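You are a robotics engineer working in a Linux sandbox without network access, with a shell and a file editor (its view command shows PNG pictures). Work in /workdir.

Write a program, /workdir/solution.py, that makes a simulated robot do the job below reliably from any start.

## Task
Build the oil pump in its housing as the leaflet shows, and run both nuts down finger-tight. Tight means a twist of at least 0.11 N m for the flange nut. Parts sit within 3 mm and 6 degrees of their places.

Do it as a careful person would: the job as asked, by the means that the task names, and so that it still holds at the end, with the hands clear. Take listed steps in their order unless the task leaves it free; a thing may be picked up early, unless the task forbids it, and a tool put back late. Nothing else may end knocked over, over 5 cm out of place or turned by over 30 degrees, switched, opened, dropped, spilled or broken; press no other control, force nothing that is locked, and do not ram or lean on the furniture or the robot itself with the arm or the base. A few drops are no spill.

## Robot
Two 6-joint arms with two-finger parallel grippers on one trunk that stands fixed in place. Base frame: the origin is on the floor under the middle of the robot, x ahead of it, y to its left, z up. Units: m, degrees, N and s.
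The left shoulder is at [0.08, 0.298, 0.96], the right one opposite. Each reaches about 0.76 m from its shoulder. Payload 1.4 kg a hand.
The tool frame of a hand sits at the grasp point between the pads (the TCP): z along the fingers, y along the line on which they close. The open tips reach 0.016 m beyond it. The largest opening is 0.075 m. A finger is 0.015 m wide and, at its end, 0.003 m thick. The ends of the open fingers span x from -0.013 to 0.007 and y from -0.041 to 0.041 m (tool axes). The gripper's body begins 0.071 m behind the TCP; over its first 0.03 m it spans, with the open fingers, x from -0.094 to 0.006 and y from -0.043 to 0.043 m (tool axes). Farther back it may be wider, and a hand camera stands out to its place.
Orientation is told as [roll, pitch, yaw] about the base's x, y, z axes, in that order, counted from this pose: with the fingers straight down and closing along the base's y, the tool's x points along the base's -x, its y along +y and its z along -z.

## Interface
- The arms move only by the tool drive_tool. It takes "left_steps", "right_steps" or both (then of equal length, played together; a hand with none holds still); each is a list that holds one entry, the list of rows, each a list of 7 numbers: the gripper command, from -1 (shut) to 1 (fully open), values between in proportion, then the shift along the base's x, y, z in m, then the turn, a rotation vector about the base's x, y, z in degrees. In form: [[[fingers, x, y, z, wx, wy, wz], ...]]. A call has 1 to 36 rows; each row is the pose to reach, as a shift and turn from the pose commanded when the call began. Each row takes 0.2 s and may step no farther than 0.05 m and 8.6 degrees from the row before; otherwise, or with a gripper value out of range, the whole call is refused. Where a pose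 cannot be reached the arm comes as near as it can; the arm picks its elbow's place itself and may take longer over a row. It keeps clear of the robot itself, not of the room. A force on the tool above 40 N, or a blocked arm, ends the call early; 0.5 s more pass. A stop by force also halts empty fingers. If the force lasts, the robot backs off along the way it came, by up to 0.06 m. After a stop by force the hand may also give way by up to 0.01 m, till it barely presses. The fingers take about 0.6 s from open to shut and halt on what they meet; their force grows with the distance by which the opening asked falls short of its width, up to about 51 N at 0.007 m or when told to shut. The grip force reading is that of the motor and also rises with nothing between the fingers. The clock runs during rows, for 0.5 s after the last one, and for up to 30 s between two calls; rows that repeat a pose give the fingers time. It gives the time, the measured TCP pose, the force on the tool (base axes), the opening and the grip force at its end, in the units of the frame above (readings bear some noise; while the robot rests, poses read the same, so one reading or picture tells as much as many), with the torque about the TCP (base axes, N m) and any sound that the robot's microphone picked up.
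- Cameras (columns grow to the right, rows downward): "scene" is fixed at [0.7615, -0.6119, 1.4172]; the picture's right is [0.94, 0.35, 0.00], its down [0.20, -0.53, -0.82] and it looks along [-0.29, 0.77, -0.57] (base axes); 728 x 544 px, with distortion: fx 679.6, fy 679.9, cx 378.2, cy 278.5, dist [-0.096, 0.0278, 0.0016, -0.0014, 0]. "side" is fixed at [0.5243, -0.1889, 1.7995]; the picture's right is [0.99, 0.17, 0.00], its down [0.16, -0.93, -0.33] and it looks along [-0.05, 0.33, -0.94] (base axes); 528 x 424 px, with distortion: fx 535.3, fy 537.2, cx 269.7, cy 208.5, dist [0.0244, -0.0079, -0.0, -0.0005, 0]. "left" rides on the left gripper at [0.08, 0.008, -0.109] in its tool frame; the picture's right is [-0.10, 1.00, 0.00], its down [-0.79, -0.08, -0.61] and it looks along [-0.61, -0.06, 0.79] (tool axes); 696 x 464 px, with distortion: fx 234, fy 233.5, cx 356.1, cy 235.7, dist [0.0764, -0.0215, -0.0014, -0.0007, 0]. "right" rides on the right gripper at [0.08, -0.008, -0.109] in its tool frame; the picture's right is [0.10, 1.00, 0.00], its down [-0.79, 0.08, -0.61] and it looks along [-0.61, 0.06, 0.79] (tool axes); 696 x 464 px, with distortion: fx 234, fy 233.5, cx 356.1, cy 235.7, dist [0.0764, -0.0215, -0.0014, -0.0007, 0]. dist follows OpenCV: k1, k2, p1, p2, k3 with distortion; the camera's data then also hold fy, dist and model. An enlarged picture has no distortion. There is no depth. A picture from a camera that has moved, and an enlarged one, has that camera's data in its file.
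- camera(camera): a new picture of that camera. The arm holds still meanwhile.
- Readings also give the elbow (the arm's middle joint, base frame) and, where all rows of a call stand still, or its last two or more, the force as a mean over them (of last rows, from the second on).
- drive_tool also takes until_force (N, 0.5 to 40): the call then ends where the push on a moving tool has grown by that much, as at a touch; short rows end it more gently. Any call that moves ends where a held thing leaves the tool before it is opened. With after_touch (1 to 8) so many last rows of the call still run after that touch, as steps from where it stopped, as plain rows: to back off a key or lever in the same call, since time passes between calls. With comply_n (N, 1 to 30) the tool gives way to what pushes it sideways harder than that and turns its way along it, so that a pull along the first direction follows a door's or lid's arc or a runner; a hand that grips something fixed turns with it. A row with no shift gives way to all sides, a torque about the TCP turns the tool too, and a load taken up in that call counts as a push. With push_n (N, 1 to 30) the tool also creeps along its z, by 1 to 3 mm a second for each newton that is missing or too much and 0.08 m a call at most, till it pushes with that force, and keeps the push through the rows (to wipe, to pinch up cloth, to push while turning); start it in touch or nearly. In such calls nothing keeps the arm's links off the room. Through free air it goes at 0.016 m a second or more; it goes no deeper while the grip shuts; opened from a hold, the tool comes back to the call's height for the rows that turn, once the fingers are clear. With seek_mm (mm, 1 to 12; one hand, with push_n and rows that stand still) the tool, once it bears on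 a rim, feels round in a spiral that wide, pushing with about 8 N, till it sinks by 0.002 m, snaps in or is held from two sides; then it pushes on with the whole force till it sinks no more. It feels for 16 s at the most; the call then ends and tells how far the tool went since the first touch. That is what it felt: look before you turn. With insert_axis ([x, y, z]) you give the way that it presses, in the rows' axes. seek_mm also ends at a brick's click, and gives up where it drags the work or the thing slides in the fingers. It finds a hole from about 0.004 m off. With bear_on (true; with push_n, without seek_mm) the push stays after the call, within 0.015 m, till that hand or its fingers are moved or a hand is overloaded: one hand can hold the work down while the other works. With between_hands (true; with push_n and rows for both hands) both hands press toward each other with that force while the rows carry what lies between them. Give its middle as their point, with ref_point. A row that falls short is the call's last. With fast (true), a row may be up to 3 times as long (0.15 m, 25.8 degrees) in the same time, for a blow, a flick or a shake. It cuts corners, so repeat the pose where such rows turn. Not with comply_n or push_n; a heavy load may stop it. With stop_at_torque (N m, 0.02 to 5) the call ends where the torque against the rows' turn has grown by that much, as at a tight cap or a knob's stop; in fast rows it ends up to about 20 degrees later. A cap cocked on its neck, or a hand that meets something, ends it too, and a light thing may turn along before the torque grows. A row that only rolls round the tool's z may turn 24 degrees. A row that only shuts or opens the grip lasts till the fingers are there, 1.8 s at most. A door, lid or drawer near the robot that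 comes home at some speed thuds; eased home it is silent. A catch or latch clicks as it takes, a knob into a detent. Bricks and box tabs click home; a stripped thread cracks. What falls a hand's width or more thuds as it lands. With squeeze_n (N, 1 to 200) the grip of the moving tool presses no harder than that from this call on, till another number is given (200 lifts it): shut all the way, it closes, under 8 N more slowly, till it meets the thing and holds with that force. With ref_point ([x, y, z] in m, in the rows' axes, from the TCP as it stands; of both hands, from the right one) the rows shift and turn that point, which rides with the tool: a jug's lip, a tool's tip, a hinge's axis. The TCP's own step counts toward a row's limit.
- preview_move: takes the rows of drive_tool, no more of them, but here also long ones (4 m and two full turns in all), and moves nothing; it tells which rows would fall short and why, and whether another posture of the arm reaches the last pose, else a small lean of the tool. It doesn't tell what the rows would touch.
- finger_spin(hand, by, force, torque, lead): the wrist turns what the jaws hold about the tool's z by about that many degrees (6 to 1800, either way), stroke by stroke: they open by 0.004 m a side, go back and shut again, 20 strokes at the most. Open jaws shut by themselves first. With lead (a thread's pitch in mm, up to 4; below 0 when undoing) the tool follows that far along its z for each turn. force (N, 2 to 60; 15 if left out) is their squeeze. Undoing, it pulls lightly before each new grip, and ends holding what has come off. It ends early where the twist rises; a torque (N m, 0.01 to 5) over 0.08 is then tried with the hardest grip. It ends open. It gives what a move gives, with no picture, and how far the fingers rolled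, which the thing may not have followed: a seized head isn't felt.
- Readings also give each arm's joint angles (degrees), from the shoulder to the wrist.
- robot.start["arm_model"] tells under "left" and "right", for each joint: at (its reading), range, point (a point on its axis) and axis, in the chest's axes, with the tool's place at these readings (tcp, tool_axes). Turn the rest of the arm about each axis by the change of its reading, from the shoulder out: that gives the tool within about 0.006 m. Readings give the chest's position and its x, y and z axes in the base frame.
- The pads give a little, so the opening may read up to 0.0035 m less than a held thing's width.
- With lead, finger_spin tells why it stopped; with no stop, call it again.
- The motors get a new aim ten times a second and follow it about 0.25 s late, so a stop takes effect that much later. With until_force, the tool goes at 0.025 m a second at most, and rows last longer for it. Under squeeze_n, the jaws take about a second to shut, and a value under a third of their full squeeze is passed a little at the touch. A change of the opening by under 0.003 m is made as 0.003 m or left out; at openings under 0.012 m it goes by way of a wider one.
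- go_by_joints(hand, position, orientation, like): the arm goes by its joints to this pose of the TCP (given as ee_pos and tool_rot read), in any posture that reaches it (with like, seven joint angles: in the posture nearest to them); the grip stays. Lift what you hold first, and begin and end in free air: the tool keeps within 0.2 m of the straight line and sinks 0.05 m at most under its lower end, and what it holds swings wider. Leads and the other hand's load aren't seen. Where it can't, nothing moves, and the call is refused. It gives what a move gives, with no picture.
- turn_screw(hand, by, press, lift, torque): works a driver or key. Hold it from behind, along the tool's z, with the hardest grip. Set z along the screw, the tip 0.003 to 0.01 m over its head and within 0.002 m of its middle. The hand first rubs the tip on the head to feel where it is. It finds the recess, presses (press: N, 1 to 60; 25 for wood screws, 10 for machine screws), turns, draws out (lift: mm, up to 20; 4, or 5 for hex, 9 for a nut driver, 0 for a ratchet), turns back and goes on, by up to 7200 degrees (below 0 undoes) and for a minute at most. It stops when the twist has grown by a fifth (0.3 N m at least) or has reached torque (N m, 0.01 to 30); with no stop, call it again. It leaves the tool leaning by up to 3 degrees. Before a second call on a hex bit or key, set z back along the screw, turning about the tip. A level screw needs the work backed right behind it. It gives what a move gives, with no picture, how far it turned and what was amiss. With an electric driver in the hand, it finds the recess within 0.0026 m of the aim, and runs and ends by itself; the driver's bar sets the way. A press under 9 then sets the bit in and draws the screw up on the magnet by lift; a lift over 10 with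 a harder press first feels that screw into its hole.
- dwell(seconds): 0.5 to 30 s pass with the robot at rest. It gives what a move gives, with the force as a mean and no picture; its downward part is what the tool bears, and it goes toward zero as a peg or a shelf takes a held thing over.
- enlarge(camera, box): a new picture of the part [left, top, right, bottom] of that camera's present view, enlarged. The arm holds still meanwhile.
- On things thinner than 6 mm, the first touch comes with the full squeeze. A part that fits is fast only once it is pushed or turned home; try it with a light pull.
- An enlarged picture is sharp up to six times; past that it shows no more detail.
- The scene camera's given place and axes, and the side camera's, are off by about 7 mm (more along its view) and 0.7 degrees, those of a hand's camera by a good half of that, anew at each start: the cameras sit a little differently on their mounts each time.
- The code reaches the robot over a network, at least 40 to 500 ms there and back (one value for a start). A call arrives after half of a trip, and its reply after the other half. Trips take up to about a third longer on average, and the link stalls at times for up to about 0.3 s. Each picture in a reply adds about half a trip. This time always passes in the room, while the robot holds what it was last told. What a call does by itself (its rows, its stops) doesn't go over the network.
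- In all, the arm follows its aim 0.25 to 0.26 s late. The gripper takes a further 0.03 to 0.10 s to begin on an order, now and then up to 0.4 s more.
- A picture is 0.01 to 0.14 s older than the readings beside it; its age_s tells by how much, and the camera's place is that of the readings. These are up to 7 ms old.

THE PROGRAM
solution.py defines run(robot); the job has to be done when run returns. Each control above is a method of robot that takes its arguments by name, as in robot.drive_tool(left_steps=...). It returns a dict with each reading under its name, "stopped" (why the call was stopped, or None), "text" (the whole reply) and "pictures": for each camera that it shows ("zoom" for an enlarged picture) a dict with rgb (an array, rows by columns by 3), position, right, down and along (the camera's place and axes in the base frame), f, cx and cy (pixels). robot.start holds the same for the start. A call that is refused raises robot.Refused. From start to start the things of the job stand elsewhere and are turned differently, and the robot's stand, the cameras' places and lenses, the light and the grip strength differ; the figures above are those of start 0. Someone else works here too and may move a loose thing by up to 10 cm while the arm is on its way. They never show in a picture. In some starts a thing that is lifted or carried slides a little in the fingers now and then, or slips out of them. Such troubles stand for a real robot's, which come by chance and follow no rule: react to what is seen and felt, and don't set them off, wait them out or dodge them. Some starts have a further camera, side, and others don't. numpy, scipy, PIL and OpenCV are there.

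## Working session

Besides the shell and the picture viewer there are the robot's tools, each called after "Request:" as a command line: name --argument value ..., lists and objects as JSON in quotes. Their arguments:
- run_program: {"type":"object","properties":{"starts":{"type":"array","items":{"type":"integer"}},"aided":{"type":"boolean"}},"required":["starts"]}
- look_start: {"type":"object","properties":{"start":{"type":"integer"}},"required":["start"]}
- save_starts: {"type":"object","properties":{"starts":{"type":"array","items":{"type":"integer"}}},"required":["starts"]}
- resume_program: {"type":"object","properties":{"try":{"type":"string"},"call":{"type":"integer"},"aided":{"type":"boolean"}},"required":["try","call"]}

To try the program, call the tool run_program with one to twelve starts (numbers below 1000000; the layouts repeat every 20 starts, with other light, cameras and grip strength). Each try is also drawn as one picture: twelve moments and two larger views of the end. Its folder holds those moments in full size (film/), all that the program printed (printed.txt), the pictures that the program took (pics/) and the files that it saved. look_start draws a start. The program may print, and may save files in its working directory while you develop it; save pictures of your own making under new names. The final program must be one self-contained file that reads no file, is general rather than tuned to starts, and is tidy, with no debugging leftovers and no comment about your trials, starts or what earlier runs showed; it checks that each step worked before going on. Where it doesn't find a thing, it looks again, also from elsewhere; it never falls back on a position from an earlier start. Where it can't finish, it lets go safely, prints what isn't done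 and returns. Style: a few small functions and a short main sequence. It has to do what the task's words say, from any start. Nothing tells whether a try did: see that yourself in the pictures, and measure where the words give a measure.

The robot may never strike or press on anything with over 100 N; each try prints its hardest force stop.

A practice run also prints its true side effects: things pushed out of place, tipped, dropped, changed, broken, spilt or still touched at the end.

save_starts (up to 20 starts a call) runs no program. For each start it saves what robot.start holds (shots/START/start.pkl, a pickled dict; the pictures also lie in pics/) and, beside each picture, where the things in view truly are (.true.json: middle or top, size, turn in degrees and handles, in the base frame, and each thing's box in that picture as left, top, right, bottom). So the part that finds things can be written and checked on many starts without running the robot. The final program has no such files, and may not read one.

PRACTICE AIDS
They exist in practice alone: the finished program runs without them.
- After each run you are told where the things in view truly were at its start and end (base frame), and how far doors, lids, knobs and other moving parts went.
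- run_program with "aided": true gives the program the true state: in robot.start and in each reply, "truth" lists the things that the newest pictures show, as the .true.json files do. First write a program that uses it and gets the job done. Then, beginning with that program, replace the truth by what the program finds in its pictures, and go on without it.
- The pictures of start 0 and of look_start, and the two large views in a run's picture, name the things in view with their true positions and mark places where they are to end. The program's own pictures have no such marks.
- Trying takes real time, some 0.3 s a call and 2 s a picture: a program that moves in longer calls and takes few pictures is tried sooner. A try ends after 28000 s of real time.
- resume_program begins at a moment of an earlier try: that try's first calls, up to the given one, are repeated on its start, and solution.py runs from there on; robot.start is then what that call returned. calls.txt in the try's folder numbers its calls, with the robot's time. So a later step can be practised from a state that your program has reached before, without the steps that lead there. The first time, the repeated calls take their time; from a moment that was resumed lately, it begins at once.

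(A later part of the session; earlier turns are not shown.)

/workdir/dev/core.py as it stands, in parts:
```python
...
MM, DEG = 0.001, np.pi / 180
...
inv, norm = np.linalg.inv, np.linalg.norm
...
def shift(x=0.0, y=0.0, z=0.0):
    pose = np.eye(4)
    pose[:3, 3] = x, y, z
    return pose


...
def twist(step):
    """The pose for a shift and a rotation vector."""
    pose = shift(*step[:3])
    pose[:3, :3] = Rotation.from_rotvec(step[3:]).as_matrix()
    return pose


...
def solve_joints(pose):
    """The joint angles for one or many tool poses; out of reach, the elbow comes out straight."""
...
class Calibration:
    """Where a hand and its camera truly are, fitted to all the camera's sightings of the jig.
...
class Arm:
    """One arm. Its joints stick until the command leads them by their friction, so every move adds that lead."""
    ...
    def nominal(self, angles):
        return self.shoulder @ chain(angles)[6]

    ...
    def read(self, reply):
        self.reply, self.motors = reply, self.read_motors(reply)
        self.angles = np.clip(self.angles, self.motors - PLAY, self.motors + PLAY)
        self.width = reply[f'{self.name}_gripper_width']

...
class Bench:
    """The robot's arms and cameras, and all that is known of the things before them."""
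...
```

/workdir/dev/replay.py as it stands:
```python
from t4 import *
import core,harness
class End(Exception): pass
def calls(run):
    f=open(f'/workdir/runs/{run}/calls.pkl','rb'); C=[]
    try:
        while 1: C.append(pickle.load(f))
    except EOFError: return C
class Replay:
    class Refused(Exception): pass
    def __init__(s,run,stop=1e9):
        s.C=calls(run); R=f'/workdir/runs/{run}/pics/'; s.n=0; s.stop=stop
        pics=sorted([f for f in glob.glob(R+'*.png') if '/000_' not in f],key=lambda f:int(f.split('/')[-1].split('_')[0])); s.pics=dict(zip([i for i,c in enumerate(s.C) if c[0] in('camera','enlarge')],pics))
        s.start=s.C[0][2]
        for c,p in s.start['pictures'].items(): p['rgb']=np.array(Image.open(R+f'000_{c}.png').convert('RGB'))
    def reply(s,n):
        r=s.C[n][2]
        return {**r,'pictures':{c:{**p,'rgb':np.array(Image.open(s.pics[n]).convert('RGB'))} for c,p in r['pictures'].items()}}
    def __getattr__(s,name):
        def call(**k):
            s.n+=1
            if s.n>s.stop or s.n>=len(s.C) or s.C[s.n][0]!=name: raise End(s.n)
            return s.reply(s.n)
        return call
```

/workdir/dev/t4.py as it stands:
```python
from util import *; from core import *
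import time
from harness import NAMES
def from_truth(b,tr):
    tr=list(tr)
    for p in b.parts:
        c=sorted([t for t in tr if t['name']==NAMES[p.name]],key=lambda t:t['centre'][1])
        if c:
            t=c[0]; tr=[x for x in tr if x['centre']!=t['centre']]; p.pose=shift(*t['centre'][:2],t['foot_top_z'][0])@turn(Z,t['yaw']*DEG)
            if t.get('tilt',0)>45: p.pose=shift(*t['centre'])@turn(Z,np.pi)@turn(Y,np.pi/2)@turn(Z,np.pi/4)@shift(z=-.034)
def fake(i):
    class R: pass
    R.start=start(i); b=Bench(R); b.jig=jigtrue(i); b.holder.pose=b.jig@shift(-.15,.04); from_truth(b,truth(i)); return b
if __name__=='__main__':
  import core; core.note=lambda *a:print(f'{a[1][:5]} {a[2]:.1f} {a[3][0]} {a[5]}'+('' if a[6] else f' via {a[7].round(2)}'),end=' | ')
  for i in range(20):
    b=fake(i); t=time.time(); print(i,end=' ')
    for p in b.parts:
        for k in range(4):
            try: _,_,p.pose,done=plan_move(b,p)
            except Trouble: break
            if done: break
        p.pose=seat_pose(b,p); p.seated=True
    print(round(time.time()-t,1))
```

View /workdir/runs/017_start32/film.png

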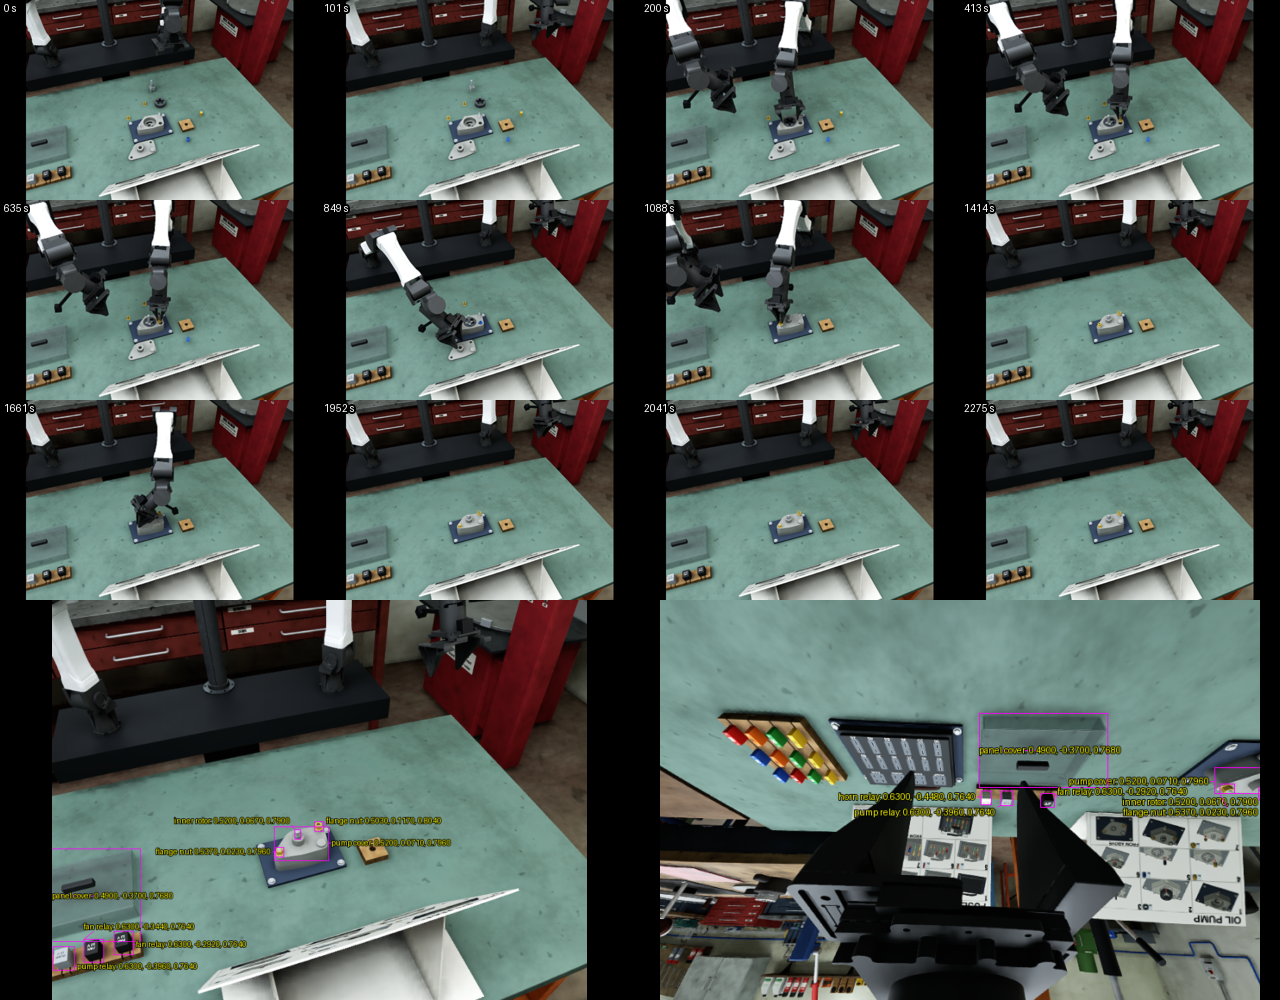

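```bash
cd /workdir/dev; cp core.py core17.py; cat > aims.py <<'E'
from replay import *
def aims(run):
    """per drive call: n, arm, aims (rows x 6), motors before, motors after, kwargs"""
    C=calls(run); R=Replay(run); A={n:Arm(R,n) for n in('left','right')}; out=[]
    for i,(name,k,r) in enumerate(C):
        if isinstance(r,str): continue
        if name=='go_by_joints': a=A[k['hand']]; a.aim=a.motors; a.read(r)
        if name=='drive_tool':
            n='left' if 'left_steps' in k else 'right'; a=A[n]; P=a.nominal(a.aim); m0=a.motors
            q=np.array([solve_joints(inv(a.shoulder)@shift(*P[:3,3])@twist(np.array(s[1:])*[1,1,1,DEG,DEG,DEG])@shift(*-P[:3,3])@P) for s in k[n+'_steps'][0]])
            q0=a.aim; a.read(r); a.aim=a.motors if r['stopped'] else q[-1]; out.append((i,n,q,m0,a.motors,q0,r))
    return out
if __name__=='__main__':
    import sys
    for i,n,q,m0,m1,q0,r in aims(sys.argv[1]):
        if int(sys.argv[2])<=i<=int(sys.argv[3]): print(i,n[0],len(q),'aim-m0',(q[-2]-m0)/DEG,'moved',(m1-m0)/DEG,'aim-m1',(q[-2]-m1)/DEG)
E
python aims.py 017_start32 898 911; python aims.py 017_start32 60 100
```

```text
898 l 29 aim-m0 [-76.31  64.93 -55.25  -8.08  54.52  99.14] moved [-76.2   63.49 -55.21  -7.49  54.    98.69] aim-m1 [-0.11  1.44 -0.04 -0.59  0.52  0.44]
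900 l 4 aim-m0 [ 0.14  1.57 -0.19 -1.31  1.51  1.03] moved [ 0.25  0.05 -1.13 -0.41  0.42  0.2 ] aim-m1 [-0.1   1.52  0.94 -0.9   1.09  0.83]
901 l 4 aim-m0 [-0.95  2.07 -0.19  1.84  1.02  1.03] moved [-0.51  0.61  0.62  0.82 -0.01  0.2 ] aim-m1 [-0.43  1.46 -0.81  1.02  1.03  0.83]
902 l 4 aim-m0 [ 1.09 -1.86 -0.19 -1.32  0.02  0.05] moved [ 0.67  0.   -0.32 -0.13 -0.01  0.11] aim-m1 [ 0.42 -1.87  0.14 -1.19  0.03 -0.06]
903 l 4 aim-m0 [-1.34 -0.14 -0.19 -0.01  1.32  0.05] moved [-1.19 -0.03  0.02 -0.06  0.41 -0.01] aim-m1 [-0.16 -0.11 -0.2   0.05  0.91  0.05]
904 l 4 aim-m0 [ 1.58 -0.14 -0.19 -0.01 -0.01  0.05] moved [ 1.21  0.02  0.04  0.04  0.   -0.01] aim-m1 [ 0.37 -0.16 -0.23 -0.05 -0.01  0.06]
905 l 4 aim-m0 [-1.22 -0.14 -0.19 -0.05 -0.01  0.95] moved [-1.    0.02 -0.84  0.13 -0.01  0.51] aim-m1 [-0.22 -0.16  0.65 -0.18 -0.    0.44]
906 l 4 aim-m0 [ 1.37  1.74 -0.19  1.46 -1.16 -1.3 ] moved [ 0.99  0.47 -0.01  1.2  -0.3  -0.2 ] aim-m1 [ 0.39  1.27 -0.18  0.26 -0.86 -1.1 ]
907 l 4 aim-m0 [-1.1  -1.92 -0.19 -1.79  0.16 -1.21] moved [-0.98 -1.23  1.3  -1.75 -0.01 -0.49] aim-m1 [-0.12 -0.69 -1.49 -0.04  0.17 -0.72]
908 l 4 aim-m0 [ 1.33  1.79 -0.19 -0.01  0.16  0.02] moved [ 0.95  0.17  0.24 -0.03 -0.   -0.01] aim-m1 [ 0.38  1.62 -0.42  0.03  0.16  0.03]
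909 l 4 aim-m0 [-0.86 -0.01 -0.19 -0.01 -1.15 -0.75] moved [-0.77  0.02  0.79 -0.03 -0.4   0.01] aim-m1 [-0.09 -0.04 -0.98  0.02 -0.75 -0.75]
910 l 4 aim-m0 [ 1.13 -1.8  -0.19 -1.62  1.39 -1.13] moved [ 0.73 -0.1  -0.   -1.    0.51 -0.4 ] aim-m1 [ 0.4  -1.7  -0.19 -0.62  0.89 -0.73]
911 l 4 aim-m0 [-0.92 -0.05 -0.19  0.05  1.01 -0.8 ] moved [-0.65 -0.02  0.02  0.04 -0.   -0.01] aim-m1 [-0.27 -0.03 -0.21  0.01  1.02 -0.8 ]
60 l 26 aim-m0 [-57.99  20.25  31.54 -65.97   0.53  15.62] moved [-58.07  19.21  30.9  -64.7    0.62  15.8 ] aim-m1 [ 0.08  1.04  0.63 -1.27 -0.09 -0.18]
65 l 4 aim-m0 [ 0.99 -0.07 -2.21 -0.11 -0.13 -0.11] moved [ 0.39  0.01 -1.04  0.04 -0.    0.  ] aim-m1 [ 0.6  -0.08 -1.17 -0.15 -0.12 -0.11]
66 l 4 aim-m0 [-0.1  -0.07 -0.15 -1.53 -1.58 -1.03] moved [-0.    0.01  0.03 -0.65 -0.7  -0.  ] aim-m1 [-0.09 -0.08 -0.17 -0.88 -0.88 -1.03]
67 l 9 aim-m0 [-0.53  5.33  1.42 -5.04  0.45 -1.07] moved [ 0.01  4.24  0.89 -4.09  0.   -0.5 ] aim-m1 [-0.54  1.09  0.53 -0.95  0.45 -0.57]
69 l 4 aim-m0 [-0.1  -1.67 -0.15 -1.5   1.24  1.36] moved [ 0.04 -0.56  0.   -0.21  0.62  0.49] aim-m1 [-0.13 -1.1  -0.15 -1.3   0.62  0.86]
70 l 4 aim-m0 [-0.1   1.75 -0.15 -1.44 -1.05 -0.12] moved [-0.02  0.56 -0.   -0.69 -0.51  0.  ] aim-m1 [-0.08  1.2  -0.15 -0.75 -0.54 -0.12]
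71 l 4 aim-m0 [-0.08 -1.46 -0.15  1.39  0.93 -0.12] moved [ 0.04 -0.46  0.04  0.11  0.17 -0.09] aim-m1 [-0.11 -1.01 -0.19  1.27  0.75 -0.02]
72 l 4 aim-m0 [-0.1   1.59 -0.15  1.37  0.86 -0.02] moved [ 0.06  0.4  -0.05  0.17  0.23 -0.01] aim-m1 [-0.16  1.19 -0.1   1.2   0.63 -0.01]
73 l 4 aim-m0 [-0.77  0.05 -0.15  1.26 -0.1  -0.01] moved [-0.23  0.01 -0.02  0.09 -0.01  0.  ] aim-m1 [-0.54  0.04 -0.13  1.17 -0.08 -0.02]
74 l 4 aim-m0 [ 0.11 -1.27 -0.15  1.33  1.05  0.97] moved [-0.03 -0.02  0.04  0.23  0.39  0.21] aim-m1 [ 0.14 -1.25 -0.19  1.1   0.66  0.76]
75 l 4 aim-m0 [ 0.86  0.03 -0.15 -1.25 -1.13 -0.11] moved [ 0.51  0.02 -0.02 -0.42 -0.39 -0.  ] aim-m1 [ 0.35  0.01 -0.13 -0.83 -0.73 -0.1 ]
76 l 4 aim-m0 [-1.34 -1.31 -0.15  1.47  0.08  0.76] moved [-0.98 -0.04 -0.01  0.4   0.11  0.2 ] aim-m1 [-0.37 -1.27 -0.13  1.06 -0.03  0.56]
77 l 4 aim-m0 [ 1.48  0.01 -0.15 -1.09 -0.03 -0.15] moved [ 1.11 -0.   -0.02 -0.01  0.    0.1 ] aim-m1 [ 0.37  0.01 -0.12 -1.07 -0.04 -0.25]
78 l 4 aim-m0 [-1.38  0.01 -0.15 -1.07 -0.04 -1.26] moved [-1.11 -0.03  0.04 -0.07 -0.01 -0.6 ] aim-m1 [-0.28  0.04 -0.19 -1.   -0.03 -0.67]
79 l 4 aim-m0 [ 1.35  0.01 -0.15 -1.08 -0.03  1.01] moved [ 1.    0.01  0.   -0.    0.    0.2 ] aim-m1 [ 0.35 -0.   -0.15 -1.08 -0.03  0.81]
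80 l 4 aim-m0 [-1.17  0.01 -0.15 -1.16 -0.03  0.86] moved [-0.84 -0.01  0.02  0.02 -0.02  0.41] aim-m1 [-0.33  0.03 -0.17 -1.18 -0.01  0.46]
81 l 3 aim-m0 [-0.01  0.01 -0.15 -0.32 -0.32  0.14] moved [ 0.11 -0.01 -0.01 -0.01  0.   -0.  ] aim-m1 [-0.12  0.02 -0.14 -0.31 -0.33  0.14]
82 l 7 aim-m0 [ 0.12 -3.93 -1.73  4.52  0.04 -0.07] moved [-0.01 -2.15 -0.72  4.68 -0.01 -0.  ] aim-m1 [ 0.13 -1.78 -1.01 -0.15  0.04 -0.07]
83 l 27 aim-m0 [ -8.37  21.08 -48.79  26.33  19.73  34.31] moved [ -8.52  20.23 -48.62  27.85  19.33  33.89] aim-m1 [ 0.16  0.85 -0.16 -1.53  0.4   0.42]
84 r 22 aim-m0 [ 49.36  33.59 -26.3   -7.92  31.47  36.44] moved [ 48.94  32.45 -25.16  -7.29  30.41  35.7 ] aim-m1 [ 0.42  1.14 -1.14 -0.63  1.06  0.74]
87 l 7 aim-m0 [ 1.35  2.49 -1.48 -3.9   0.82  0.93] moved [ 1.14  1.57 -0.06 -2.24  0.08  0.21] aim-m1 [ 0.2   0.92 -1.42 -1.66  0.74  0.73]
88 l 4 aim-m0 [-1.18 -0.21 -0.3  -2.37  0.92  0.8 ] moved [-0.84 -0.01  0.01 -0.19  0.02 -0.01] aim-m1 [-0.34 -0.2  -0.31 -2.18  0.9   0.81]
89 l 4 aim-m0 [ 1.06 -0.21 -0.3  -2.4   0.97  0.87] moved [ 0.72 -0.01 -0.01 -0.31  0.07  0.11] aim-m1 [ 0.35 -0.2  -0.28 -2.09  0.9   0.76]
90 l 4 aim-m0 [-0.96 -0.21 -0.3  -2.1  -0.02 -0.06] moved [-0.69  0.02  0.01 -0.1  -0.07 -0.01] aim-m1 [-0.27 -0.22 -0.3  -2.    0.05 -0.05]
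91 l 4 aim-m0 [ 1.04 -0.21 -0.3  -2.02  0.94 -0.05] moved [ 0.63  0.   -0.01 -0.01  0.18  0.01] aim-m1 [ 0.41 -0.21 -0.28 -2.01  0.77 -0.06]
92 l 4 aim-m0 [-0.93 -0.21 -0.3  -1.99 -0.03 -0.06] moved [-0.79  0.03 -0.01 -0.22  0.    0.  ] aim-m1 [-0.14 -0.24 -0.29 -1.77 -0.03 -0.06]
93 l 4 aim-m0 [ 1.29 -1.55 -0.3  -0.35 -0.03 -0.06] moved [ 0.83 -0.01  0.    0.01  0.01 -0.  ] aim-m1 [ 0.45 -1.54 -0.3  -0.36 -0.04 -0.05]
94 l 4 aim-m0 [-0.93 -1.59 -0.3  -0.36 -0.03 -0.05] moved [-0.81 -0.02  0.01  0.02 -0.   -0.1 ] aim-m1 [-0.13 -1.57 -0.31 -0.38 -0.03  0.05]
95 l 4 aim-m0 [ 1.26 -1.64 -0.3  -0.38 -0.03  0.05] moved [ 0.97  0.04 -0.03 -0.04 -0.01  0.11] aim-m1 [ 0.29 -1.68 -0.27 -0.34 -0.01 -0.06]
96 l 4 aim-m0 [-1.11 -1.7  -0.3  -0.35 -0.01 -0.06] moved [-0.82 -0.05  0.02  0.24 -0.   -0.  ] aim-m1 [-0.29 -1.65 -0.31 -0.59 -0.01 -0.06]
97 l 4 aim-m0 [ 0.98 -0.3  -0.3  -2.   -0.01 -0.06] moved [ 0.74  0.02  0.   -0.01  0.01 -0.  ] aim-m1 [ 0.23 -0.32 -0.3  -2.   -0.02 -0.05]
98 l 4 aim-m0 [-1.03 -1.72 -0.3  -1.94 -0.02 -0.05] moved [-0.71 -0.02  0.01  0.01 -0.   -0.  ] aim-m1 [-0.33 -1.7  -0.3  -1.95 -0.02 -0.05]
99 l 4 aim-m0 [ 0.89 -0.32 -0.3  -2.03 -0.02 -0.05] moved [ 0.65 -0.01  0.    0.01 -0.02  0.  ] aim-m1 [ 0.25 -0.31 -0.3  -2.03 -0.01 -0.06]
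```

```bash
cd /workdir/dev; cat > cal.py <<'E'
import sys,importlib
sys.modules['core']=importlib.import_module('core'+sys.argv[1][1:3])
from replay import *
add0=Calibration.add
for run in sys.argv[1:]:
    core.note=lambda *a:None; core.snap=lambda *a:None; core.audit=lambda *a:None; core.Log=lambda r:r; core.print=lambda *a:None
    R=Replay(run); rec=[]
    def add(s,state,camera,cov):
        rec.append((R.n,s.told,s.expected.copy(),s.prior.copy(),state,camera,cov)); add0(s,state,camera,cov); rec[-1]+=(s.errors.copy(),)
    Calibration.add=add
    B=[]; i0=Bench.__dict__.get('i0') or Bench.__init__; Bench.i0=i0
    def init(s,r): i0(s,r); B.append(s)
    Bench.__init__=init
    try: core.run(R)
    except End: pass
    pickle.dump((B[0].jig,rec),open(f'/workdir/dev/cal/{run}.pkl','wb'))
    for sg in 1,-1:
        E=[r[-1] for r in rec if r[1][0][1,3]*sg>0]; print(run,R.n,sg,len(E),[E[k][4][[0,3,4,5]].round(1).tolist() for k in (4,12,len(E)//2,-1)])
E
mkdir -p cal; (python cal.py 017_start{32,20,31,33,34} & python cal.py 017_start{36,38,39,25,47,40}; wait)
```

```text
Still running in the background as job /tmp/bash_jobs.1000/dc533b9642d2 (pid 5486).
```

```bash
cat /tmp/bash_jobs.1000/dc533b9642d2/stdout | cut -c1-260 | head -80; cat /tmp/bash_jobs.1000/dc533b9642d2/rc; wc -l /workdir/src/*.py
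```

```text
  248 /workdir/src/a_geometry.py
   90 /workdir/src/b_parts.py
  180 /workdir/src/c_vision.py
  310 /workdir/src/d_arm.py
  112 /workdir/src/e_bench.py
   90 /workdir/src/f_motion.py
  134 /workdir/src/g_survey.py
   86 /workdir/src/h_plan.py
  168 /workdir/src/i_handle.py
   96 /workdir/src/j_nuts.py
   43 /workdir/src/k_main.py
 1557 totalcat: /tmp/bash_jobs.1000/dc533b9642d2/rc: No such file or directory
```

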